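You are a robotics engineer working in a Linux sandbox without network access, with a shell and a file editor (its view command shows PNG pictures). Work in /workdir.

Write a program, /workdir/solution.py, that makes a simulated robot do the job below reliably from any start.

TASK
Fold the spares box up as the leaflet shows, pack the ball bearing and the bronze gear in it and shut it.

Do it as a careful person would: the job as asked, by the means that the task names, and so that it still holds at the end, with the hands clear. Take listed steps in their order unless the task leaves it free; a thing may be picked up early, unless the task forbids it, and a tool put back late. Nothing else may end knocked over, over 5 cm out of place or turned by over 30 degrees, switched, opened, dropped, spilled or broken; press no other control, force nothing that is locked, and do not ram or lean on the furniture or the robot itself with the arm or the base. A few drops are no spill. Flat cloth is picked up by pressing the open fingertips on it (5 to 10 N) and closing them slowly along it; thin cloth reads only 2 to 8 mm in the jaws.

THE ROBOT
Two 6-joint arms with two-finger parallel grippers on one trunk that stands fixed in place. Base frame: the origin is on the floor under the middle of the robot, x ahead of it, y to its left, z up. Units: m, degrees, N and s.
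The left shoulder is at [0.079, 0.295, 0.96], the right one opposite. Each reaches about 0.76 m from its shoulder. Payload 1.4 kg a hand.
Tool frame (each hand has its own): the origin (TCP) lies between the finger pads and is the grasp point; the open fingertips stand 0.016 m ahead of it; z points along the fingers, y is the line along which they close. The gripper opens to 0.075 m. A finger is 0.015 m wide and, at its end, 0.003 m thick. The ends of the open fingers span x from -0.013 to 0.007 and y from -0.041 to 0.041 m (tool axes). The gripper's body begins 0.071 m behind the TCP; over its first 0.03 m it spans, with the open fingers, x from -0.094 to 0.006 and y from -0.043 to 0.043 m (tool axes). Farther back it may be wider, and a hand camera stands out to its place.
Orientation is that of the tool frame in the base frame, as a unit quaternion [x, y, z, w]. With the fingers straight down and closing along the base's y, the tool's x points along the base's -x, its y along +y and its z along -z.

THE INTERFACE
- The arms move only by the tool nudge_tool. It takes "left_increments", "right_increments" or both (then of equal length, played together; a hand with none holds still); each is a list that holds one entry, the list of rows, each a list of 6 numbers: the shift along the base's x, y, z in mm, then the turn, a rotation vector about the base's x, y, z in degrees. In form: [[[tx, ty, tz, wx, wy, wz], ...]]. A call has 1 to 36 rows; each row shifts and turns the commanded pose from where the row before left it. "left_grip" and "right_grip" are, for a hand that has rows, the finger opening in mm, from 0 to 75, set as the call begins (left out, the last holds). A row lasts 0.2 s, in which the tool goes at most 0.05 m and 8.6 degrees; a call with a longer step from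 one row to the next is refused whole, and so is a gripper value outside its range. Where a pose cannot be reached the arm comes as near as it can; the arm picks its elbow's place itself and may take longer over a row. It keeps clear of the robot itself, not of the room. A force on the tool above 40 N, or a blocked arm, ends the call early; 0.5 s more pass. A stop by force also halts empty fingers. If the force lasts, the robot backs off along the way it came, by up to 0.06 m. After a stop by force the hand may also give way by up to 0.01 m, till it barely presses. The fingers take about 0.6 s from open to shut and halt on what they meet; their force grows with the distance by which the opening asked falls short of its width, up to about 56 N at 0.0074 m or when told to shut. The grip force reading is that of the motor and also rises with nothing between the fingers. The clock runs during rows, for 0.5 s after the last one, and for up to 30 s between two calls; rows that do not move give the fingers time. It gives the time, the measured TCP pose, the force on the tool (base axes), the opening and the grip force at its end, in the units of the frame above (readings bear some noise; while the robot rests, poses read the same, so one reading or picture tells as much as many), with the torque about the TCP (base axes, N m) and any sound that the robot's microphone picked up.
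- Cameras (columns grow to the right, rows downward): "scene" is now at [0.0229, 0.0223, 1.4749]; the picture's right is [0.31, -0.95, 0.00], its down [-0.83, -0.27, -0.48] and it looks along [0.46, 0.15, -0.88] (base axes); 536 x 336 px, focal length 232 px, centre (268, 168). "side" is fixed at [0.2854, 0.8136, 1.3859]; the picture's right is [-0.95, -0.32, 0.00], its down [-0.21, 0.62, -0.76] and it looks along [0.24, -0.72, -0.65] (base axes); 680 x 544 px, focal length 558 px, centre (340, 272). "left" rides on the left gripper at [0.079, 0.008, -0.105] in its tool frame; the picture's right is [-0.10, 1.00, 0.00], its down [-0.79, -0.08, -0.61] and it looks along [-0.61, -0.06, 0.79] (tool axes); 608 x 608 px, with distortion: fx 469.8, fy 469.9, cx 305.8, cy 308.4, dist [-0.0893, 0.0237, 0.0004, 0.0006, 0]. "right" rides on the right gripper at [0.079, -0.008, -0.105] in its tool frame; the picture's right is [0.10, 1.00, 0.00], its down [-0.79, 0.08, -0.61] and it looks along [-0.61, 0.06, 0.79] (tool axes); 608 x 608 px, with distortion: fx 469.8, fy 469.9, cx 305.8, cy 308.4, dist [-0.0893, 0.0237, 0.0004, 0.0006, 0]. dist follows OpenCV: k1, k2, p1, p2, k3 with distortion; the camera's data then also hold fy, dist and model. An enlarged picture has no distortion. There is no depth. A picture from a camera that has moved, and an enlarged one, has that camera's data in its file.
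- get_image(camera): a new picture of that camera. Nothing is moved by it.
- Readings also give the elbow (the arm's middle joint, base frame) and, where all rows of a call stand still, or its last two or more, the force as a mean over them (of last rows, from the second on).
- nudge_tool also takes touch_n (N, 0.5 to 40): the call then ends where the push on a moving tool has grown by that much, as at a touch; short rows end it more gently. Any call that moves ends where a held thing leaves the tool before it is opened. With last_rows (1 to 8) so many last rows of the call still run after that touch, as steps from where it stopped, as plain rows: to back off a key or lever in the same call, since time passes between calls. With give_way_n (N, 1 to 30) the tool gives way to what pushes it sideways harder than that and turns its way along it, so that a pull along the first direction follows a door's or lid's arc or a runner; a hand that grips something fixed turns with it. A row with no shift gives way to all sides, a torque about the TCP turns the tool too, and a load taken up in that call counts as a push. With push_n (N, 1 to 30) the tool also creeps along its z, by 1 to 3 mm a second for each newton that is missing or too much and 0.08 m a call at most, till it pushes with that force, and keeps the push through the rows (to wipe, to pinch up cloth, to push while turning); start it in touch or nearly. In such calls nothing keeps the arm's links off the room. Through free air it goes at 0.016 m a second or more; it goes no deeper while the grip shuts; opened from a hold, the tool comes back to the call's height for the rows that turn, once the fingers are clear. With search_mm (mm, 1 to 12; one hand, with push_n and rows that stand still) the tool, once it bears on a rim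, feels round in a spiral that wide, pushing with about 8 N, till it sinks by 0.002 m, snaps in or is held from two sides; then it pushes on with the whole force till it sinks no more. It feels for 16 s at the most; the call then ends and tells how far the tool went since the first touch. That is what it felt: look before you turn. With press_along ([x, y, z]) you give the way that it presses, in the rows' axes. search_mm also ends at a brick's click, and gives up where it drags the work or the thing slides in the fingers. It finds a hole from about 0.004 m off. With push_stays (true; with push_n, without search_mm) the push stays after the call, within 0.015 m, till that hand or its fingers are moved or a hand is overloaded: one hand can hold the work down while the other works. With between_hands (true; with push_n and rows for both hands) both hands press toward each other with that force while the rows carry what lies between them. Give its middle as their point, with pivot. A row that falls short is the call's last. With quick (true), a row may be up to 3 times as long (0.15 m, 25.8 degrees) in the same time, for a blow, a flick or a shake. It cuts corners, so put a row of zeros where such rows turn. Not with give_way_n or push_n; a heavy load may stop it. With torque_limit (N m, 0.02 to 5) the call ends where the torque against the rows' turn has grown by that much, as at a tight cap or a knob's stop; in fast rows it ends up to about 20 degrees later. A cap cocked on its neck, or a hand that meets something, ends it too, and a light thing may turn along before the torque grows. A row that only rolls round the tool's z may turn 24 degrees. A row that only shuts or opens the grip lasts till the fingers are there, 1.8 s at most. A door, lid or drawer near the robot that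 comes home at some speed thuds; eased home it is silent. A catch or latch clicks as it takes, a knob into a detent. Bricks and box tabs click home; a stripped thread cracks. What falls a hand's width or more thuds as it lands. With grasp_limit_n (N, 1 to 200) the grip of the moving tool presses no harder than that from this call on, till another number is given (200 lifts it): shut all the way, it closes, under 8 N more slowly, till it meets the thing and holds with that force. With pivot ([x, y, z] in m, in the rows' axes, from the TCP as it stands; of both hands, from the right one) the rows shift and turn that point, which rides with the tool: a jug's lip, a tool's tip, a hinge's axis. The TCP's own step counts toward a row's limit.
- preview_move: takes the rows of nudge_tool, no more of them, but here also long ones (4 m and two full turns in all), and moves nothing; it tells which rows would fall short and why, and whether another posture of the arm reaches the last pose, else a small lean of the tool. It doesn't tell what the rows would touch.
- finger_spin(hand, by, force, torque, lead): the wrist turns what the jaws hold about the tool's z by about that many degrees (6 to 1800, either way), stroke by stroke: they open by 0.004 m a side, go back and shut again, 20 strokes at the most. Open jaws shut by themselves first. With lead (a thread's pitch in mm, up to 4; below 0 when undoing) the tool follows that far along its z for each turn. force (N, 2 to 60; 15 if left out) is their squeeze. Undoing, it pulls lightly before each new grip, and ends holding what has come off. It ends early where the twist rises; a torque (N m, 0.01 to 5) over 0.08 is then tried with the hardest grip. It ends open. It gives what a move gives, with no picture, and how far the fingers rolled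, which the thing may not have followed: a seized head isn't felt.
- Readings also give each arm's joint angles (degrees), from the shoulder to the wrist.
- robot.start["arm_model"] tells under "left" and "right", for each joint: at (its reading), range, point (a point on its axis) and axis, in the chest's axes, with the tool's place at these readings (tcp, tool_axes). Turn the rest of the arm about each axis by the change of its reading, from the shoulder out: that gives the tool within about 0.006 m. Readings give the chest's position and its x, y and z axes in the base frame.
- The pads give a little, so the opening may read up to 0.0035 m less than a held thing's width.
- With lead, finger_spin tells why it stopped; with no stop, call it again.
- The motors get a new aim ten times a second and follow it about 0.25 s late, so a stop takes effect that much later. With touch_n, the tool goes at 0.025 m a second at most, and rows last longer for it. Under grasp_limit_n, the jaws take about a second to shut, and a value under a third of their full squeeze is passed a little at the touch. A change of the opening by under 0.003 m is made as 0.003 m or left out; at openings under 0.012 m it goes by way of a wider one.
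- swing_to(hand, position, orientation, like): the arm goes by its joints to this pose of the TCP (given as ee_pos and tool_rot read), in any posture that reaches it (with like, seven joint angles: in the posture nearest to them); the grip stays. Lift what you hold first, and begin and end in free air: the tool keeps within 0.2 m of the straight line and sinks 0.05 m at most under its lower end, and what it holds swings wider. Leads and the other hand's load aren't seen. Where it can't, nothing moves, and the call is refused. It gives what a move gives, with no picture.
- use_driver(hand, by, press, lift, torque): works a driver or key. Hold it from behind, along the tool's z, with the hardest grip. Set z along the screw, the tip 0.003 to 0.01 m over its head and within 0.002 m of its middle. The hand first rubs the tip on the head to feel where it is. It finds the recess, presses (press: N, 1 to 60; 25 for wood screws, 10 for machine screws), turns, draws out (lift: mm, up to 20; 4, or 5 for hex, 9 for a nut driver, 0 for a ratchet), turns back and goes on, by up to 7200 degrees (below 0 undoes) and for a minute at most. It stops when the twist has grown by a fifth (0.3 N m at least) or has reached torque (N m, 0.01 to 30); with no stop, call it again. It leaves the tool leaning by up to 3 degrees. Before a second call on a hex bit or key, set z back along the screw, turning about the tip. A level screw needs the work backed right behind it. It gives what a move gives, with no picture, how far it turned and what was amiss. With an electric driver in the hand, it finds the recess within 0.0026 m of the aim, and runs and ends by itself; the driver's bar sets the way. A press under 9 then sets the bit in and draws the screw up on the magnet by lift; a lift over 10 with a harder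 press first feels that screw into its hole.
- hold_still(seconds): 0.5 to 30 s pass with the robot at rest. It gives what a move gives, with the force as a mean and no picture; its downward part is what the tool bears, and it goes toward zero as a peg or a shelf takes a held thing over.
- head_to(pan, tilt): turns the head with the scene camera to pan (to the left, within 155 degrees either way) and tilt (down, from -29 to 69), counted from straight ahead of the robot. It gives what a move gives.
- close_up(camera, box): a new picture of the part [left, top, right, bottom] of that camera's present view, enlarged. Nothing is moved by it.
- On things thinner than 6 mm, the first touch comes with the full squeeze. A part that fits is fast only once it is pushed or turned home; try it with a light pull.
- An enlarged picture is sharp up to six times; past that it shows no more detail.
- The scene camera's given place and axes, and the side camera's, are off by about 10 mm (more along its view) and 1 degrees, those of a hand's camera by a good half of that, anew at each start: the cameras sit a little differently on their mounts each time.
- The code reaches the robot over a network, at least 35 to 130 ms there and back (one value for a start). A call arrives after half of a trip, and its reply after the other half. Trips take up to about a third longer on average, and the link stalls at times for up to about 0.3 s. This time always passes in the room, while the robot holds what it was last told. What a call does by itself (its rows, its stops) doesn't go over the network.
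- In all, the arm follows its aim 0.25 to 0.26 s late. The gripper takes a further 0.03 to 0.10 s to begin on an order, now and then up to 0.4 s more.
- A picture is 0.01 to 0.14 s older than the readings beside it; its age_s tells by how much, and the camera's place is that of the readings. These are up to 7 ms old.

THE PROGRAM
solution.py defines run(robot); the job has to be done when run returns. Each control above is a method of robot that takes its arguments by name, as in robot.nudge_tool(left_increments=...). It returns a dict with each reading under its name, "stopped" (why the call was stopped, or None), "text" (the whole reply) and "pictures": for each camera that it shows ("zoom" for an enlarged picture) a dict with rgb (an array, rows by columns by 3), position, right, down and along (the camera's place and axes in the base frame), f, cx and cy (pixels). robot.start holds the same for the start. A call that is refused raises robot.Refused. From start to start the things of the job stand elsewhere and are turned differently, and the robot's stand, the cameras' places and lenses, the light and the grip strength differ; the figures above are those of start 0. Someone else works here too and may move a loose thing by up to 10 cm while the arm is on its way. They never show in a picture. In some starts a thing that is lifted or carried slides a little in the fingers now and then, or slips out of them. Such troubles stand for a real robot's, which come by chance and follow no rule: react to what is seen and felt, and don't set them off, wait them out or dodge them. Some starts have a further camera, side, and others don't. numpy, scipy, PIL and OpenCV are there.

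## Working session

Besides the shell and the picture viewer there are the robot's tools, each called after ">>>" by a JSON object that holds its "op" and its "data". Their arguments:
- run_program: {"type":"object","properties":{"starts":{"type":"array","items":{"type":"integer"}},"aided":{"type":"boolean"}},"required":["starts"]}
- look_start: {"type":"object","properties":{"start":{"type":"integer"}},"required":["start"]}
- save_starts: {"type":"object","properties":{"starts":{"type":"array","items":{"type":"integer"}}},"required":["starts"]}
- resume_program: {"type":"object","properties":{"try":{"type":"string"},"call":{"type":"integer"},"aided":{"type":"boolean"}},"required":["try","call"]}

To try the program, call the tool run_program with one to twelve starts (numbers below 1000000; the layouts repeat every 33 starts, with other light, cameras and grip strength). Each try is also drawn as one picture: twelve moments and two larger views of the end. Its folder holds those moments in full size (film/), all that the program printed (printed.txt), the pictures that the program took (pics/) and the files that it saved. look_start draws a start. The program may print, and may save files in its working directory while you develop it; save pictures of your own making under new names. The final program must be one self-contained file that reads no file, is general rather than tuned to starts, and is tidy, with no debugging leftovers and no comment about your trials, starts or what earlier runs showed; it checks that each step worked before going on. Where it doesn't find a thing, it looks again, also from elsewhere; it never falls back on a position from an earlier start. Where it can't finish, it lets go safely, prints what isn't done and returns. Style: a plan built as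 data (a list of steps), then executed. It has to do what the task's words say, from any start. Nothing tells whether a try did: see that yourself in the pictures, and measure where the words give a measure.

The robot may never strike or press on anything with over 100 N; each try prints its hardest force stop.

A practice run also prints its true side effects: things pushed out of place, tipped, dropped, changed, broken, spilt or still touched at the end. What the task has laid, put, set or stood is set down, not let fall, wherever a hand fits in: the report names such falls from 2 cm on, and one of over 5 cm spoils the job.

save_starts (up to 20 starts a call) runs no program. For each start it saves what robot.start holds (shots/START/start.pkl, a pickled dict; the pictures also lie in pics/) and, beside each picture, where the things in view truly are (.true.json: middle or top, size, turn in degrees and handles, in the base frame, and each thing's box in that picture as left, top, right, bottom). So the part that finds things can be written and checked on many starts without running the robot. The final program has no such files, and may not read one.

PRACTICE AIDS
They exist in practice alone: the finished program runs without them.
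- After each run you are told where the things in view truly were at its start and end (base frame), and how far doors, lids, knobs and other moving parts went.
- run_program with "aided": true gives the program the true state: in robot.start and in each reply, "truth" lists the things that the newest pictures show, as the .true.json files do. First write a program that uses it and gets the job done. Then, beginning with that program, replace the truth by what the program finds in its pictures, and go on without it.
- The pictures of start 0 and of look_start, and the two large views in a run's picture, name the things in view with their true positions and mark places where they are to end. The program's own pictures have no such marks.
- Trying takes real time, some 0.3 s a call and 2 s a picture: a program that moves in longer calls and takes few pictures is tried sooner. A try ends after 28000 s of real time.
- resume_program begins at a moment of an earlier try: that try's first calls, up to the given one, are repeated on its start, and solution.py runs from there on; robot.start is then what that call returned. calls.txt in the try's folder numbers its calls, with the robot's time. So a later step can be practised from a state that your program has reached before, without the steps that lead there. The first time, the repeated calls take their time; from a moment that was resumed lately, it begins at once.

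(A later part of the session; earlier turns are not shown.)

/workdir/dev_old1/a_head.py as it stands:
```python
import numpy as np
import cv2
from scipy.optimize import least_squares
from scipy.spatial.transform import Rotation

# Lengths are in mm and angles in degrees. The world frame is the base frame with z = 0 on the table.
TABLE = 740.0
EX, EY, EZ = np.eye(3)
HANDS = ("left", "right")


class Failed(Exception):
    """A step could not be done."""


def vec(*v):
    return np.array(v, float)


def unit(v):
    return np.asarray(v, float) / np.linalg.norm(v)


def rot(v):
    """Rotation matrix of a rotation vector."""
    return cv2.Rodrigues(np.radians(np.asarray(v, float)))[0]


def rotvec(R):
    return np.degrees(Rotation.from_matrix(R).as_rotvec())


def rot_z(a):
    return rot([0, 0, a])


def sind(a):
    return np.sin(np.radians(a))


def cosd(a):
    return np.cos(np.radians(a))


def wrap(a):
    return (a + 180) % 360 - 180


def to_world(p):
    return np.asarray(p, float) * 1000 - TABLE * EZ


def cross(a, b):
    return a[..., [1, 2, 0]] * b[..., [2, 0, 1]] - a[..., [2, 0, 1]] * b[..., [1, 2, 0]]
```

```bash
cd /workdir; cat $(ls -d runs/* | tail -1)/log.txt | sed 's/dict_values//'
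```

```text
64 107 start box [409, 123, 1] -19.0
probe right side left score 0.25 lean 0 s 22
([21, 0.55, 2.5, 4, 5.5, 17, 6]) r-3.4 g43.3 S3 F9 | -1.2 -0.1 0.3 0.9 | r-2.3 g41.4 S11 F17 | r8.9 g39.1 S0 F15 th0.3 | r-3.2 g52.1 S0 F4 th-0.2
   ## STOPPED stopped in row 5 (left hand): the held thing left the tool; the commanded pose is now the measured one
([21, 0.55, 2.5, 0, 5.5, 17, 6]) r-3.0 g43.7 S3 F8 | -1.0 0.3 0.8 | r-1.9 g41.8 S16 F18 | FAILED stopped in row 5 (left hand): the held thing left the tool; the comman | r-3.6 g52.8 S0 F3 th0.2
([21, 0.55, 2.5, 4, 4, 17, 0]) r-3.7 g42.9 S3 F10 | -1.1 0.1 0.4 | r-3.0 g41.8 S13 F19 | r9.0 g38.8 S0 F17 th0.3 | r-4.3 g52.1 S0 F4 th-0.3
([21, 0.55, 1, 4, 5.5, 17, 6]) r-3.3 g44.8 S3 F10 | -1.4 -0.2 0.5 | r-2.8 g44.1 S15 F20 | r8.6 g40.7 S0 F17 th0.3 | r-4.3 g54.0 S0 F3 th-0.3
([24, 0.55, 1, 6, 6, 19, 6]) r-3.3 g44.8 S5 F10 | -1.6 -0.4 0.6 | r-2.7 g43.3 S14 F21 | r8.7 g40.3 S0 F17 th0.1 | r-4.6 g54.3 S0 F3 th-0.3
143 221  box [346, 144, 2] -19.0 RBE 1
probe right side left score 1.12 lean 6 s 0
([21, 0.55, 2.5, 4, 5.5, 17, 6]) r-3.1 g42.9 S3 F10 | -1.8 -0.6 0.2 0.6 | r-2.5 g41.4 S12 F19 | r10.2 g38.8 S0 F16 th0.2 | r-4.3 g52.1 S0 F3 th-0.2
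([21, 0.55, 2.5, 0, 5.5, 17, 6]) r-3.3 g43.3 S2 F10 | -0.6 0.6 | r-2.7 g42.2 S11 F19 | r8.5 g41.4 S16 F17 th12.1 | r-3.1 g52.1 S0 F2 th0.1
([21, 0.55, 2.5, 4, 4, 17, 0]) r-3.2 g43.7 S3 F10 | -1.8 -0.5 0.5 | r-2.7 g42.2 S11 F19 | r10.6 g39.5 S0 F15 th0.1 | r-3.8 g52.8 S0 F2 th-0.2
([21, 0.55, 1, 4, 5.5, 17, 6]) r-2.5 g46.0 S6 F10 | -2.1 -0.6 -0.2 0.9 | r-1.6 g44.1 S14 F20 | r10.4 g40.7 S0 F17 th0.4 | r-4.7 g54.0 S0 F3 th-0.2
([24, 0.55, 1, 6, 6, 19, 6]) r-2.0 g44.8 S0 F12 | -3.3 -1.4 -0.6 0.4 | r-1.5 g41.8 S4 F20 | r10.9 g40.3 S0 F17 th0.3 | r-4.4 g53.6 S0 F3 th-0.3
237 353  box [320, 148, 2] -16.0 RBE 1
probe lid flap left score 1.22 lean 0 s 0
([21, 0.55, 2.5, 4, 5.5, 17, 6]) r-1.2 g32.7 S0 F12 | -1.5 -1.0 -0.6 -0.4 0.8 | r-0.3 g31.5 S10 F20 | r13.0 g29.3 S0 F17 th0.2 | r-2.8 g41.8 S0 F2 th-0.2
([21, 0.55, 2.5, 0, 5.5, 17, 6]) r-3.8 g33.8 S6 F12 | -0.0 0.0 0.9 | r-2.9 g33.4 S23 F21 | r10.1 g33.4 S23 F17 th14.8 | r-2.3 g42.2 S0 F3 th0.1
([21, 0.55, 2.5, 4, 4, 17, 0]) r-3.4 g33.4 S8 F13 | -0.7 -0.6 0.4 | r-2.6 g33.4 S23 F21 | r11.1 g33.1 S23 F18 th15.8 | r-2.2 g42.2 S0 F3 th0.9
([21, 0.55, 1, 4, 5.5, 17, 6]) r-3.3 g33.8 S3 F11 | -0.9 -0.5 0.4 | r-2.7 g33.8 S16 F20 | r10.8 g33.8 S16 F18 th16.6 | r-2.6 g43.7 S0 F2 th2.1
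([24, 0.55, 1, 6, 6, 19, 6]) r-3.4 g35.7 S12 F12 | -0.9 -0.7 0.3 0.3 1.0 | r-2.0 g35.0 S22 F23 | r12.0 g34.2 S16 F20 th18.6 | r-2.0 g44.1 S0 F3 th3.3
334 491  box [312, 117, 1] -17.0 RBE 1 FLAP 3
probe lid flap left score 1.01 lean -12 s 0
([21, 0.55, 2.5, 4, 5.5, 17, 6]) r-3.7 g33.1 S5 F14 | -0.5 -0.3 0.6 | r-3.1 g32.7 S17 F22 | r8.4 g32.7 S17 F19 th16.3 | r-3.6 g42.2 S0 F3 th3.4
([21, 0.55, 2.5, 0, 5.5, 17, 6]) r-3.7 g33.1 S2 F15 | -0.3 0.1 0.3 1.0 | r-2.8 g30.0 S0 F21 | r10.7 g29.3 S0 F17 th0.3 | r-2.5 g41.8 S0 F2 th2.7
([21, 0.55, 2.5, 4, 4, 17, 0]) r-3.7 g33.4 S5 F15 | -0.6 -0.4 0.4 | r-3.3 g33.1 S23 F23 | r11.1 g33.1 S22 F19 th18.6 | r-2.3 g41.8 S0 F3 th3.3
([21, 0.55, 1, 4, 5.5, 17, 6]) r-3.5 g35.3 S7 F14 | -0.5 -0.4 0.2 0.7 | r-2.6 g35.0 S22 F22 | r8.3 g33.1 S12 F20 th16.2 | r-3.5 g44.1 S0 F2 th3.6
([24, 0.55, 1, 6, 6, 19, 6]) r-3.4 g35.7 S9 F15 | -0.9 -0.6 -0.5 0.6 | r-2.4 g35.0 S23 F26 | r11.4 g33.8 S17 F21 th19.5 | r-2.4 g43.7 S0 F3 th4.0
432 626  box [279, 42, 1] -23.0 RBE 1 FLAP 4
probe right lid wing left score 1.22 lean 0 s 13
([21, 0.55, 2.5, 4, 5.5, 17, 6]) r-4.3 g34.6 S2 F12 | -1.7 -0.3 0.6 | r-3.6 g33.4 S25 F20 | r9.2 g33.8 S11 F17 th14.1 | r-3.8 g43.7 S0 F2 th0.3
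([21, 0.55, 2.5, 0, 5.5, 17, 6]) r-4.3 g34.6 S3 F12 | -0.6 0.6 | r-3.6 g33.1 S12 F20 | r4.5 g33.1 S12 F20 th8.8 | r-6.3 g43.3 S0 F2 th0.0
([21, 0.55, 2.5, 4, 4, 17, 0]) r-4.1 g35.7 S5 F12 | -1.8 -0.5 0.2 1.0 | r-3.3 g33.8 S13 F18 | r10.7 g31.5 S0 F16 th0.2 | r-3.7 g44.1 S0 F3 th-0.8
([21, 0.55, 1, 4, 5.5, 17, 6]) r-3.9 g36.9 S5 F12 | -1.5 -0.4 0.3 0.7 | r-2.9 g35.7 S15 F20 | r9.8 g35.3 S12 F17 th14.4 | r-3.4 g45.2 S0 F3 th0.8
([24, 0.55, 1, 6, 6, 19, 6]) r-4.1 g36.5 S1 F11 | -2.5 -0.6 0.2 0.5 | r-3.4 g35.7 S15 F23 | r10.2 g35.3 S13 F20 th15.8 | r-3.3 g45.6 S0 F3 th1.8
524 754  box [239, 58, 2] -22.0 RBE 1 FLAP 4 RW 2
```

```bash
cd /workdir; ls; ls dev; cat env.sh mk.sh L M off.py; wc -l dev/*.py
```

```text
L
M
__pycache__
an1.py
an10.py
an11.py
an12.py
an13.py
an14.py
an15.py
an16.py
an17.py
an18.py
an2.py
an20.py
an21.py
an22.py
an23.py
an24.py
an25.py
an3.py
an4.py
an5.py
an6.py
an7.py
an8.py
an9.py
calib.pkl
dev
dev_old1
env.sh
mk.sh
mont.py
off.py
pics
plot.py
runs
shots
solution.py
spheres.pkl
start0
top.py
a_head.py
b_arm.py
base.py
c_view.py
d_rig.py
e1.py
e2.py
e3.py
e4.py
e5.py
e6.py
e7.py
e_box.py
f1.py
f2.py
f3.py
f4.py
f5.py
f6.py
f7.py
f8.py
f_plan.py
g1.py
g2.py
g3.py
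g4.py
g5.py
g_ops.py
h1.py
h2.py
h3.py
h4.py
h5.py
h6.py
vis0.py
x_dbg.py
LIB="dev/a_head.py dev/b_arm.py dev/c_view.py dev/d_rig.py dev/e_box.py dev/f_plan.py dev/g_ops.py dev/x_dbg.py"
#!/bin/bash
cd /workdir; cat "$@" > solution.py; python3 -m py_compile solution.py
#!/bin/bash
d=$(ls -d /workdir/runs/* | tail -${2:-1} | head -1); echo $d; cat $d/log.txt | tail -${1:-60} | cut -c1-260
#!/bin/bash
# M cols scale idx... : montage of hNN pictures of the latest run
d=$(ls -d /workdir/runs/* | tail -1); c=$1; s=$2; shift 2; python3 /workdir/mont.py /tmp/m.png $c $s $(for i in "$@"; do printf "$d/h%02d.png " $i; done)
"""offline: load a saved rig for IK checks"""
import sys,os
os.chdir('/tmp')
src=''.join(open('/workdir/'+f).read() for f in open('/workdir/env.sh').read().split('"')[1].split())
exec(src)
class Dummy:
    start={'text':''}
def rig_of(path):
    return load('/workdir/runs/'+path+'.pkl',Dummy())[0]
def desc(path):
    p,R,_=path[len(path)//2]; z=-R[:,2]
    return 'hd%4.0f lean%3.0f az%4.0f'%(np.degrees(np.arctan2(-R[1,0],-R[0,0])),np.degrees(np.arccos(z[2])),np.degrees(np.arctan2(z[1],z[0])))
    78 dev/a_head.py
   218 dev/b_arm.py
    71 dev/base.py
   126 dev/c_view.py
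   167 dev/d_rig.py
    17 dev/e1.py
    11 dev/e2.py
    16 dev/e3.py
    19 dev/e4.py
    12 dev/e5.py
    15 dev/e6.py
    22 dev/e7.py
    95 dev/e_box.py
    16 dev/f1.py
    17 dev/f2.py
    27 dev/f3.py
    20 dev/f4.py
    24 dev/f5.py
    40 dev/f6.py
    14 dev/f7.py
    28 dev/f8.py
   108 dev/f_plan.py
    27 dev/g1.py
    12 dev/g2.py
    25 dev/g3.py
    26 dev/g4.py
    13 dev/g5.py
   370 dev/g_ops.py
    62 dev/h1.py
    55 dev/h2.py
     8 dev/h3.py
    54 dev/h4.py
    72 dev/h5.py
    67 dev/h6.py
    57 dev/vis0.py
   123 dev/x_dbg.py
  2132 total
```

```bash
cd /workdir; cat dev/a_head.py dev/b_arm.py
```

```text
import numpy as np
import cv2
from scipy.optimize import least_squares
from scipy.spatial.transform import Rotation

# Lengths are in mm and angles in degrees. The world frame is the base frame with z = 0 on the table.
TABLE = 740.0
EX, EY, EZ = np.eye(3)
HANDS = ("left", "right")


class Failed(Exception):
    """A step could not be done."""


def vec(*v):
    return np.array(v, float)


def vecs(*parts):
    """Vectors from their parts, which may be arrays."""
    return np.stack(np.broadcast_arrays(*parts), -1).astype(float)


def norm(v):
    return np.sqrt(dot(v, v))


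def unit(v):
    return v / norm(v)[..., None]


def dot(a, b):
    return (a * b).sum(-1)


def turned(R, v):
    return (R @ v[..., None])[..., 0]


def inverse(R):
    return np.swapaxes(R, -1, -2)


def rot(v):
    """Rotation matrices of rotation vectors."""
    v = np.radians(v)
    return Rotation.from_rotvec(v.reshape(-1, 3)).as_matrix().reshape(*v.shape, 3)


def rotvec(R):
    return np.degrees(Rotation.from_matrix(R.reshape(-1, 3, 3)).as_rotvec()).reshape(R.shape[:-1])


def rot_z(a):
    return rot(vecs(0, 0, a))


def sind(a):
    return np.sin(np.radians(a))


def cosd(a):
    return np.cos(np.radians(a))


def wrap(a):
    return (a + 180) % 360 - 180


def to_world(p):
    return np.asarray(p, float) * 1000 - TABLE * EZ


def cross(a, b):
    return a[..., [1, 2, 0]] * b[..., [2, 0, 1]] - a[..., [2, 0, 1]] * b[..., [1, 2, 0]]


# ---------------------------------------------------------------- arms

JOINTS = [0, 1, 3, 4, 5, 6]
TIP = vec(0, 0, 16)                    # middle of the fingertips, in the tool frame
WRIST = vec(-44, 0, -182.3)            # where the last two joints' axes meet, from the fingertips
WRIST_LINK = 74.0
MOST_LAG = 95                          # a command much farther from the tool counts as a blocked arm
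SENSE = {"left": vec(-1, 1, 1, 1, 1, -1), "right": vec(1, 1, 1, 1, -1, 1)}
MASSES = vec(0, 1.3, 1.0, 0.45, 0.4, 0.7)
# Balls (x, y, z, radius) that stand for the hand's body and camera in the tool's axes, and for the wrist in its own.
BODY_BALLS = np.array([(x, way * y, z, r) for way in (-1, 1) for x, y, z, r in
                       ((-95, 24, -83, 10), (0, 26, -78, 8), (-74, 40, -106, 8), (-20, 40, -106, 8))]
                      + [(-20, 0, -50, 12), (-44, 0, -105, 36), (-44, 0, -160, 28), (87, 0, -137, 14), (44, 0, -132, 9)], float)
WRIST_BALLS = np.array([(-8, 0, -8, 30), (25, 0, 0, 29), (73, 0, 3, 31), (68, 0, -23, 32), (4, 0, -65, 49)], float)
FOREARM_BALLS = np.array([(55, 26), (148, 27), (225, 45)], float)
RADII = np.r_[BODY_BALLS[:, 3], WRIST_BALLS[:, 3], FOREARM_BALLS[:, 1]]
STIFFNESS = vec(80, 80, 80, 10, 10, 10) * np.pi / 180 * 1000     # N mm per degree
SAG = vec(0, -0.15, -0.2, -0.05, -0.05, -0.08)                    # middle of the band in which friction holds a joint
FRICTION = vec(0.58, 0.48, 0.45, 0.8, 0.93, 0.8)                  # half its width, which grows with the joint's load
FRICTION_PER_LOAD = vec(0, 0.115, 0.1, 0, 0, 0)
LINK_FLEX = 0.1                                                   # share of a joint's yielding that its link adds
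PLAY = vec(0.16, 0.04, 0, 0.05, 0.1, 0.12)                        # how far a link trails its motor
# Error model: joint offsets, joint flex under weight, shift and tilt of the shoulder, shift and tilt of the camera.
ERROR_MEAN = np.r_[[0] * 6, 0, 0, 0.1, 0.6, 1.0, 0.5, 0, 0, 0, 0, -1.2, 0, [0] * 6]
ERROR_SIGMA = np.r_[1, 1, 1, 1.5, 2, 2, 0.01, 0.1, 0.2, 0.4, 0.4, 0.5, 12, 12, 6, 0.4, 0.4, 1.5, 5, 5, 5, 0.7, 0.7, 0.7]


class Arm:
    """Kinematics of one arm, the errors of its readings, and the state of its command."""

    def __init__(self, start, side):
        model = start["arm_model"][side]
        chest = to_world(start["chest position"])
        self.side = side
        self.q0 = np.array(model["at"])[JOINTS]
        self.limits = np.array(model["range"])[JOINTS]
        self.points = np.array(model["point"])[JOINTS] * 1000 + chest
        self.axes = unit(np.array(model["axis"])[JOINTS])
        self.R0 = Rotation.from_matrix(np.array(model["tool_axes"]).T).as_matrix()
        self.tip0 = np.array(model["tcp"]) * 1000 + chest + self.R0 @ TIP
        view = View(start["pictures"][side])
        self.camera = self.R0.T @ (view.p - to_world(start[side + "_ee_pos"])) - TIP, self.R0.T @ view.R
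        self.error = ERROR_MEAN.copy()
        self.sightings = []
        self.tips_seen = None
        self.sag = SAG.copy()
        self.slack = np.zeros(6)
        self.q = self.q0.copy()
        self.read(start)
        self.command = self.q.copy()
        self.wanted = self.q.copy()
        self.offset = np.zeros(6)
        self.trim = np.zeros(6)
        self.give = np.zeros(6)
        self.goal = None
        self.opening = self.gap

    def read(self, reply):
        R = Rotation.from_quat(reply[self.side + "_tool_rot"]).as_matrix()
        self.q = self.invert(self.chain, to_world(reply[self.side + "_ee_pos"]) + R @ TIP, R)[0] - PLAY * self.slack
        self.gap = reply[self.side + "_finger_gap"] * 1000
        self.squeeze = reply[self.side + "_grip_force"]
        self.force = np.array(reply[self.side + "_wrist_force"])

    def chain(self, q):
        """Fingertip place, tool axes, joint axes and joint places for the joint angles q."""
        turns = rot(self.axes * (q - self.q0)[..., None])
        R, t = np.eye(3), np.zeros(3)
        axes, points = np.empty((2, *q.shape, 3))
        for i in range(6):
            axes[..., i, :], points[..., i, :] = R @ self.axes[i], R @ self.points[i] + t
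            R = R @ turns[..., i, :, :]
            t = points[..., i, :] - R @ self.points[i]
        return R @ self.tip0 + t, R @ self.R0, axes, points

    def weight_torque(self, q):
        p, R, axes, points = self.chain(q)
        centres = (points + np.roll(points, -1, -2)) / 2
        centres[..., 4, :], centres[..., 5, :] = points[..., 5, :], p + R @ [-35, 0, -100]
        beyond = np.triu(np.ones((6, 6))) * MASSES
        return dot(cross(beyond @ centres - beyond.sum(1)[:, None] * points, -0.00981 * EZ), axes)

    def true_chain(self, q, error=None, torque=None):
        """As chain, but where the arm truly is when it reads q."""
        e = self.error if error is None else error
        torque = self.weight_torque(q) if torque is None else torque
        p, R, axes, points = self.chain(q + e[:6] + e[6:12] * torque)
        tilt, foot = rot(e[15:18]), self.points[0]
        return ((p - foot) @ tilt.T + foot + e[12:15], tilt @ R, axes @ tilt.T,
                (points - foot) @ tilt.T + foot + e[12:15])

    def pose(self):
        return self.true_chain(self.q)[:2]

    def plane_angles(self, p, R):
        """Joint angles in closed form, but for their zeros. Places in the arm's plane are complex: up + i out."""
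        shoulder = self.points[1] - self.points[0]
        upper, fore = norm(np.diff(self.points[1:4], axis=0))
        wrist, fingers = p + R @ WRIST - self.points[0], R[..., 2]
        out = unit(wrist * [1, 1, 0])
        across = cross(EZ, out)
        pitch = np.arctan2(-dot(fingers, out), -fingers[..., 2]) + np.pi
        span = (wrist[..., 2] - shoulder[2] + 1j * (dot(wrist, out) - norm(shoulder[:2]))
                - WRIST_LINK * np.exp(1j * pitch))
        bend = np.arccos(np.clip((abs(span) ** 2 - upper ** 2 - fore ** 2) / (2 * upper * fore), -1, 1))
        lift = np.angle(span) - np.angle(upper + fore * np.exp(1j * bend))
        pin = cross(across, fingers)
        return np.degrees(vecs(np.arctan2(out[..., 1], out[..., 0]), lift, bend, pitch - lift - bend,
                               np.arcsin(dot(fingers, across)), np.arctan2(-dot(pin, R[..., 1]), dot(pin, R[..., 0]))))

    def invert(self, chain, p, R, rounds=4):
        zeros = self.q0 - SENSE[self.side] * self.plane_angles(self.tip0, self.R0)
        aim_p, aim_R = p, R
        for _ in range(rounds):
            q = zeros + SENSE[self.side] * self.plane_angles(aim_p, aim_R)
            pq, Rq = chain(q)[:2]
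            aim_p, aim_R = aim_p + p - pq, R @ inverse(Rq) @ aim_R
        return q, norm(p - pq)

    def margin(self, q):
        """How far a posture is from the joints' limits and from the stretched arm."""
        return np.minimum(np.minimum(q - self.limits[:, 0], self.limits[:, 1] - q).min(-1), q[..., 2] - 22)

    def solve(self, p, R, rounds=4):
        """Joint readings at which the hand truly has this pose."""
        return self.invert(self.true_chain, p, R, rounds)[0]

    def yielding(self, q, load):
        """How far the joints give way under a load (force, torque)."""
        p, _, axes, points = self.chain(q)
        return (dot(cross(axes, p[..., None, :] - points), load[..., None, :3])
                + dot(axes, load[..., None, 3:])) / STIFFNESS

    def lag(self, q, ahead):
        """How far from the tool's centre a command lies that is so far ahead of the joints."""
        (p0, R0), (p1, R1) = self.chain(q)[:2], self.chain(q + ahead)[:2]
        return norm(p1 - p0 - (R1 - R0) @ TIP)

    def balls(self, q):
        """Centres of the balls that stand for the hand's body, its camera, the wrist and the forearm."""
        p, R, _, points = self.chain(q)
        wrist, bend, elbow = p + R @ WRIST, points[..., 3, :], points[..., 2, :]
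        across, link = unit(cross(EZ, wrist - self.points[0])), unit(wrist - bend)
        return np.concatenate([p[..., None, :] + BODY_BALLS[:, :3] @ inverse(R),
                               wrist[..., None, :] + WRIST_BALLS[:, :3] @ np.stack([cross(link, across), across, link], -2),
                               bend[..., None, :] + FOREARM_BALLS[:, :1] * unit(elbow - bend)[..., None, :]], -2)

    def mount(self, error=None):
        e = self.error if error is None else error
        return self.camera[0] + e[18:21], rot(e[21:24]) @ self.camera[1]

    def camera_pose(self, q, error=None, torque=None):
        p, R = self.true_chain(q, error, torque)[:2]
        offset, turn = self.mount(error)
        return p + R @ offset, R @ turn

    def joints_of(self, view):
        """The joint readings that belong to a picture of this arm's camera."""
        R = view.R @ self.camera[1].T
        return self.invert(self.chain, view.p - R @ self.camera[0], R)[0] - PLAY * self.slack

    def calibrate(self):
        """Fit the error model to the camera poses and fingertips seen so far."""
        torques = [self.weight_torque(q) for q, *_ in self.sightings]
        lever = self.camera[1].T @ -self.camera[0]

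        def misses(e):
            out = [(e - ERROR_MEAN) / ERROR_SIGMA]
            for (q, p, R, weight), torque in zip(self.sightings, torques):
                pc, Rc = self.camera_pose(q, e, torque)
                out.append(weight @ np.r_[R.T @ (pc + Rc @ lever - p) - lever, rotvec(R.T @ Rc)])
            if self.tips_seen is not None:
                view, corners, pixels = self.tips_seen
                offset, turn = self.mount(e)
                out.append((view.pixels((corners - offset) @ turn) - pixels).ravel() / 0.6)
            return np.concatenate(out)

        self.error = least_squares(misses, self.error, x_scale=ERROR_SIGMA, loss="soft_l1", f_scale=2.5, max_nfev=8).x

    def friction(self, q):
        return FRICTION + FRICTION_PER_LOAD * np.abs(self.weight_torque(q))

    def aim(self, q, load):
        """The command that brings the joints on to q through their friction and exerts a load (force, torque)."""
        give = self.yielding(q, load)
        step = q - self.wanted + LINK_FLEX * (give - self.give)
        share = 1 - np.exp(-np.abs(step) / (0.08 if load[2] > -8 else 0.3))
        self.offset += (self.sag + np.sign(step) * self.friction(q) - self.offset) * share
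        self.slack += (np.sign(step) - self.slack) * share
        self.wanted, self.give = q, give
        ahead = self.offset + self.trim + give
        return q + ahead * min(1, MOST_LAG / (self.lag(q, ahead) + 1))

    def learn_sag(self):
        """After a free move: learn from how far the moving joints stayed behind their command."""
        self.offset = self.command - self.q
        surprise = self.offset - self.sag - np.sign(self.slack) * self.friction(self.q)
        self.sag += 0.12 * np.clip(surprise, -0.5, 0.5) * (np.abs(self.slack) > 0.95)
        self.wanted = self.q.copy()

    def correct(self, q):
        """The command that takes up the last small way to q."""
        p, _, axes, points = self.chain(q)
        step = q - self.q
        way = np.sign(step) * (np.linalg.norm(cross(axes, p - points), axis=1) * np.radians(np.abs(step)) > 0.35)
        edge = self.sag + way * (self.friction(q) - 0.08)
        self.offset = self.command - self.q
        self.offset = np.where((edge - self.offset) * way > 0, edge, self.offset)
        self.slack = np.where(way != 0, way, self.slack)
        self.wanted = q
        return self.q + step * np.abs(way) + self.offset

    def row_to(self, command):
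        (p0, R0), (p1, R1) = self.chain(self.command)[:2], self.chain(command)[:2]
        self.command = command
        return np.r_[p1 - R1 @ TIP - p0 + R0 @ TIP, rotvec(R1 @ R0.T)]
```

```bash
cd /workdir; cat dev/d_rig.py dev/e_box.py
```

```text
# ---------------------------------------------------------------- motion

NO_LOAD = np.zeros(6)
EASE = vec(0.35, 0.1, 0.02, 0)         # what is left of a move's last step after each of its closing rows


def push(force, offset=np.zeros(3)):
    """The load of a force that acts at this offset from the middle of the fingertips."""
    force, offset = np.broadcast_arrays(force, offset)
    return np.concatenate([force, cross(offset, force)], -1)


def hand_axes(fingers, x):
    """Tool axes with the fingers along one direction and the camera's side toward another."""
    z = unit(fingers)
    x = unit(x - z * dot(z, x)[..., None])
    return np.stack(np.broadcast_arrays(x, cross(z, x), z), -1)


def down(heading, lean=(0, 0, 0)):
    """Fingers down, their broad back toward this heading; lean is the angle and way by which the wrist leans over."""
    return rot(np.cross(EZ, lean)) @ rot_z(heading) @ np.diag([-1.0, 1, -1])


class Rig:
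    """Moves the hands along true poses, and takes pictures."""

    def __init__(self, robot):
        self.robot = robot
        self.arms = {side: Arm(robot.start, side) for side in HANDS}
        self.scene = View(robot.start["pictures"]["scene"])
        self.heard = []

    def send(self, commands, grips=None, **options):
        """Play joint commands, given for each hand as lists of equal length."""
        for side, gap in (grips or {}).items():
            self.arms[side].opening = gap
        rows = {side: [] for side in commands}
        for step in zip(*commands.values()):
            starts = [self.arms[side].command for side in commands]
            whole = np.array([self.arms[side].row_to(q) for side, q in zip(commands, step)])
            parts = int(max(np.linalg.norm(whole[:, :3], axis=1).max() / 45, np.linalg.norm(whole[:, 3:], axis=1).max() / 8)) + 1
            for side, q0, q1 in zip(commands, starts, step):
                self.arms[side].command = q0
                rows[side] += [self.arms[side].row_to(q0 + (q1 - q0) * (i + 1) / parts).tolist() for i in range(parts)]
        for first in range(0, len(rows[side]), 36):
            call = {side + "_increments": [part[first:first + 36]] for side, part in rows.items()}
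            call.update({side + "_grip": float(gap) for side, gap in (grips or {}).items()})
            reply = self.robot.nudge_tool(**call, **options)
            self.note(reply)
            for side in commands:
                arm = self.arms[side]; (pc, Rc), (pm, Rm) = arm.chain(arm.command)[:2], arm.chain(arm.q)[:2]
                if DEBUG > 1 and norm(pc - pm) > 40: log('      lag', self.robot.n, side, pc - Rc @ TIP - pm + Rm @ TIP, '%.0f mm %.1f deg' % (norm(pc - Rc @ TIP - pm + Rm @ TIP), norm(rotvec(Rc @ Rm.T))), arm.command - arm.q, arm.force, len(rows[side]))
            short = [line for line in reply["text"].split("\n") if "out of reach" in line]
            if reply["stopped"] or short:
                for side in commands:
                    arm = self.arms[side]
                    arm.command, arm.wanted, arm.offset, arm.goal = arm.q.copy(), arm.q.copy(), np.zeros(6), None
                raise Failed("a move was stopped: " + str(reply["stopped"] or short[0]))

    def note(self, reply):
        for arm in self.arms.values():
            arm.read(reply)
        self.reply = reply

    def move(self, paths, speed=150, grips=None, rest=0, **options):
        """Lead hands through waypoints (place, axes[, force]) together, at this speed in mm/s."""
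        commands = {side: [] for side in paths}
        now = {side: self.arms[side].goal or (*self.arms[side].pose(), NO_LOAD) for side in paths}
        steps = {side: [] for side in paths}
        legs = list(zip(*paths.values()))
        for ways in legs:
            last = ways is legs[-1]
            ways = {side: (*way, NO_LOAD)[:3] for side, way in zip(paths, ways)}
            turns = {side: rotvec(ways[side][1] @ now[side][1].T) for side in paths}
            count = 1 + int(max(max(np.linalg.norm(ways[side][0] - now[side][0]) / (0.2 * speed),
                                    np.linalg.norm(turns[side]) / 7,
                                    np.linalg.norm((ways[side][2] - now[side][2])[:3]) / 4) for side in paths))
            for side in paths:
                (p0, R0, f0), (p1, _, f1) = now[side], ways[side]
                for t in np.r_[np.arange(1, count), count - (EASE if last else EASE[-1:])] / count:
                    q = self.arms[side].solve(p0 + t * (p1 - p0), rot(t * turns[side]) @ R0)
                    if self.arms[side].margin(q) < 1.5:
                        raise Failed(f"the {side} hand cannot reach {np.round(p1)} {np.round(q)}")
                    steps[side].append((q, f0 + t * (f1 - f0)))
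            now = ways
        for side in paths:
            arm = self.arms[side]
            commands[side] = [arm.aim(q, force) for q, force in steps[side]]
            commands[side] += commands[side][-1:] * rest
            arm.goal = now[side]
        self.send(commands, grips, **options)

    def settle(self, *sides, within=1.2):
        """Correct hands that are in free air till they read at their goals."""
        for side in sides:
            self.arms[side].learn_sag()
        for _ in range(6):
            commands = {}
            for side in sides:
                arm = self.arms[side]
                if np.linalg.norm(arm.pose()[0] - arm.goal[0]) > within:
                    q0, q1 = arm.command, arm.correct(arm.solve(*arm.goal[:2]))
                    commands[side] = [q0 + (q1 - q0) * t for t in (0.75, 0.93, 1)]
            if not commands:
                break
            self.send(commands)
        for side in sides:
            arm = self.arms[side]
            arm.wanted, arm.offset = arm.q.copy(), arm.command - arm.q

    def go(self, side, *ways, speed=150, grip=None, within=None, rest=0, **options):
        self.move({side: list(ways)}, speed, None if grip is None else {side: grip}, rest, **options)
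        if within:
            self.settle(side, within=within)

    def follow(self, side, ways, speed=60, most=8, **options):
        """Lead a hand against a resistance, pushing harder where it stays behind, by up to about this many newtons."""
        arm = self.arms[side]
        for way in ways:
            self.go(side, way, speed=speed, **options)
            arm.trim = arm.trim + 0.8 * (arm.wanted - arm.q)
            arm.trim *= min(1, 5 * most / norm(arm.chain(arm.q + arm.trim)[0] - arm.chain(arm.q)[0]))

    def travel(self, goals, grips=None):
        """Take hands through free air to these postures, all joints turning evenly."""
        starts = {side: self.arms[side].wanted for side in goals}
        count = 3 + int(max(np.abs(goals[side] - starts[side]).max() for side in goals) / 6)
        commands = {}
        for side, q in goals.items():
            arm = self.arms[side]
            arm.trim, arm.goal = np.zeros(6), (*arm.true_chain(q)[:2], NO_LOAD)
            commands[side] = [arm.aim(starts[side] + t * (q - starts[side]), NO_LOAD)
                              for t in np.r_[np.arange(1, count), count - EASE] / count]
        self.send(commands, grips)

    def grip(self, side, gap, rows=3, **options):
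        self.send({side: [self.arms[side].command] * rows}, {side: gap}, **options)

    def hand_view(self, side):
        """A picture of a hand's camera, placed where the camera truly is."""
        arm = self.arms[side]
        view = View(self.robot.get_image(camera=side)["pictures"][side])
        view.q = arm.joints_of(view)
        view.p, view.R = arm.camera_pose(view.q)
        return view

    def sight(self, side, view, points, ways):
        """Learn the arm's errors from a picture of a known outline."""
        arm = self.arms[side]
        spread = locate_camera(view, points, ways, arm.camera[1].T @ -arm.camera[0])
        if spread is None:
            return False
        spread = 4 * spread + np.diag([0.7 ** 2] * 3 + [0.2 ** 2] * 3)
        arm.sightings.append((view.q, view.p, view.R, np.linalg.cholesky(np.linalg.inv(spread)).T))
        return True

    def sight_fingertips(self, side, views):
        arm = self.arms[side]
        corners = np.array([[6, way * (arm.gap / 2 + 1.4), 0] for way in (-1, 1)])
        offset, turn = arm.mount()
        pixels = find_fingertips(views, views[0].pixels((corners - offset) @ turn))
        if pixels is not None:
            arm.tips_seen = views[0], corners, pixels
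        return pixels is not None


# ---------------------------------------------------------------- the box

def mirrored(half):
    return half + [(-x, y) for x, y in half[::-1]]


# Panels of the flat blank: parent, a point on the crease, the direction away from the crease, and the outline.
PANELS = {
    "base": (None, (0, 0), (1, 0), mirrored([(76.4, -76.5), (76.4, 76.6)])),
    "front wall": ("base", (0, -76.5), (0, -1), mirrored([(78, -76.5), (78, -121.6)])),
    "wall top": ("front wall", (0, -121.6), (0, -1), mirrored([(73.5, -121.6), (73.5, -128.3)])),
    "inner wall": ("wall top", (0, -128.3), (0, -1), mirrored(
        [(73.2, -128.3), (70.6, -170.2), (60, -170.2), (57, -173.2), (27, -173.2), (24, -170.2)])),
    "back wall": ("base", (0, 76.6), (0, 1), mirrored([(76, 76.6), (76, 121.6)])),
    "lid": ("back wall", (0, 121.6), (0, 1), mirrored([(72, 121.6), (72, 264.5)])),
    "lid flap": ("lid", (0, 264.5), (0, 1), mirrored([(66, 264.5), (55.1, 299)])),
}
for hand, way in (("right", 1), ("left", -1)):
    for name, parent, crease, out, shape in (
            ("side", "base", (76.4, 0), (1, 0), [(76.4, -73.2), (121.3, -73.2), (121.3, 73.2), (76.4, 73.2)]),
            ("front ear", hand + " side", (99.6, -73.2), (0, -1),
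             [(79.9, -73.2), (79.9, -130.8), (109.5, -130.8), (119.3, -111), (119.3, -73.2)]),
            ("back ear", hand + " side", (99.6, 73.2), (0, 1),
             [(79.9, 73.2), (79.9, 124.9), (109.3, 124.9), (119.3, 104.9), (119.3, 73.2)]),
            ("lid wing", "lid", (72, 192), (1, 0),
             [(72, 127.6), (81.1, 130.1), (90.1, 137.8), (99.2, 150.4), (108.4, 168), (108.4, 242.7), (72, 256.2)])):
        PANELS[hand + " " + name] = (parent, (way * crease[0], crease[1]), (way * out[0], out[1]),
                                     [(way * x, y) for x, y in shape])


class Box:
    """Where the box lies, and how far each crease is folded."""

    def __init__(self, centre, yaw, angles=None):
        self.centre, self.yaw = vec(centre[0], centre[1], 0), yaw
        self.angles = {name: 0.0 for name in PANELS} | (angles or {})

    def folded(self, angles):
        return Box(self.centre, self.yaw, self.angles | angles)

    def frame(self, name):
        """R, t that take a panel's points from the flat blank to the world."""
        parent, crease, out, _ = PANELS[name]
        if parent is None:
            return rot_z(self.yaw), self.centre
        R, t = self.frame(parent)
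        turn, pivot = rot(self.angles[name] * vec(out[1], -out[0], 0)), vec(*crease, CARD / 2)
        return R @ turn, t + R @ (pivot - turn @ pivot)

    def at(self, name, *p):
        R, t = self.frame(name)
        return R @ vec(*p) + t

    def crease(self, name):
        """Origin and axes of a crease: away from it in the parent's plane, along it, and out of the parent's inner face."""
        parent, crease, out, _ = PANELS[name]
        R, t = self.frame(parent)
        return R @ vec(*crease, CARD / 2) + t, R @ np.array([[out[0], -out[1], 0], [out[1], out[0], 0], [0, 0, 1.0]])

    def panel(self, name):
        """Origin and axes of a panel: away from its crease, along it, and out of its inner face."""
        origin, axes = self.crease(name)
        return origin, axes @ rot(-self.angles[name] * EY)

    def raised_points(self, names):
        """Points all over those of these panels that stand off the table."""
        points = [np.zeros((0, 3))]
        for name in names:
            R, t = self.frame(name)
            points.append(SURFACES[name] @ R.T + t)
        points = np.concatenate(points)
        return points[points[:, 2] > 2 * CARD]


def surface_points(outline, step=9):
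    corners = np.array(outline, float)
    rim = [a + t * (b - a) for a, b in zip(corners, np.roll(corners, -1, 0))
           for t in np.linspace(0, 1, 1 + int(norm(b - a) / 6), endpoint=False)]
    low, high = corners.min(0), corners.max(0)
    inner = [(x, y) for x in np.arange(low[0] + step, high[0], 1.5 * step) for y in np.arange(low[1] + step, high[1], 1.5 * step)
             if cv2.pointPolygonTest(corners.astype(np.float32), (x, y), True) > 4]
    return np.array([(x, y, CARD / 2) for x, y in rim + inner])


def extent(name):
    """A panel's length from its crease, and its two ends along the crease."""
    _, crease, out, outline = PANELS[name]
    corners = np.array(outline) - crease
    along = corners @ [-out[1], out[0]]
    return (corners @ out).max(), along.min(), along.max()


SURFACES = {name: surface_points(panel[3]) for name, panel in PANELS.items()}
```

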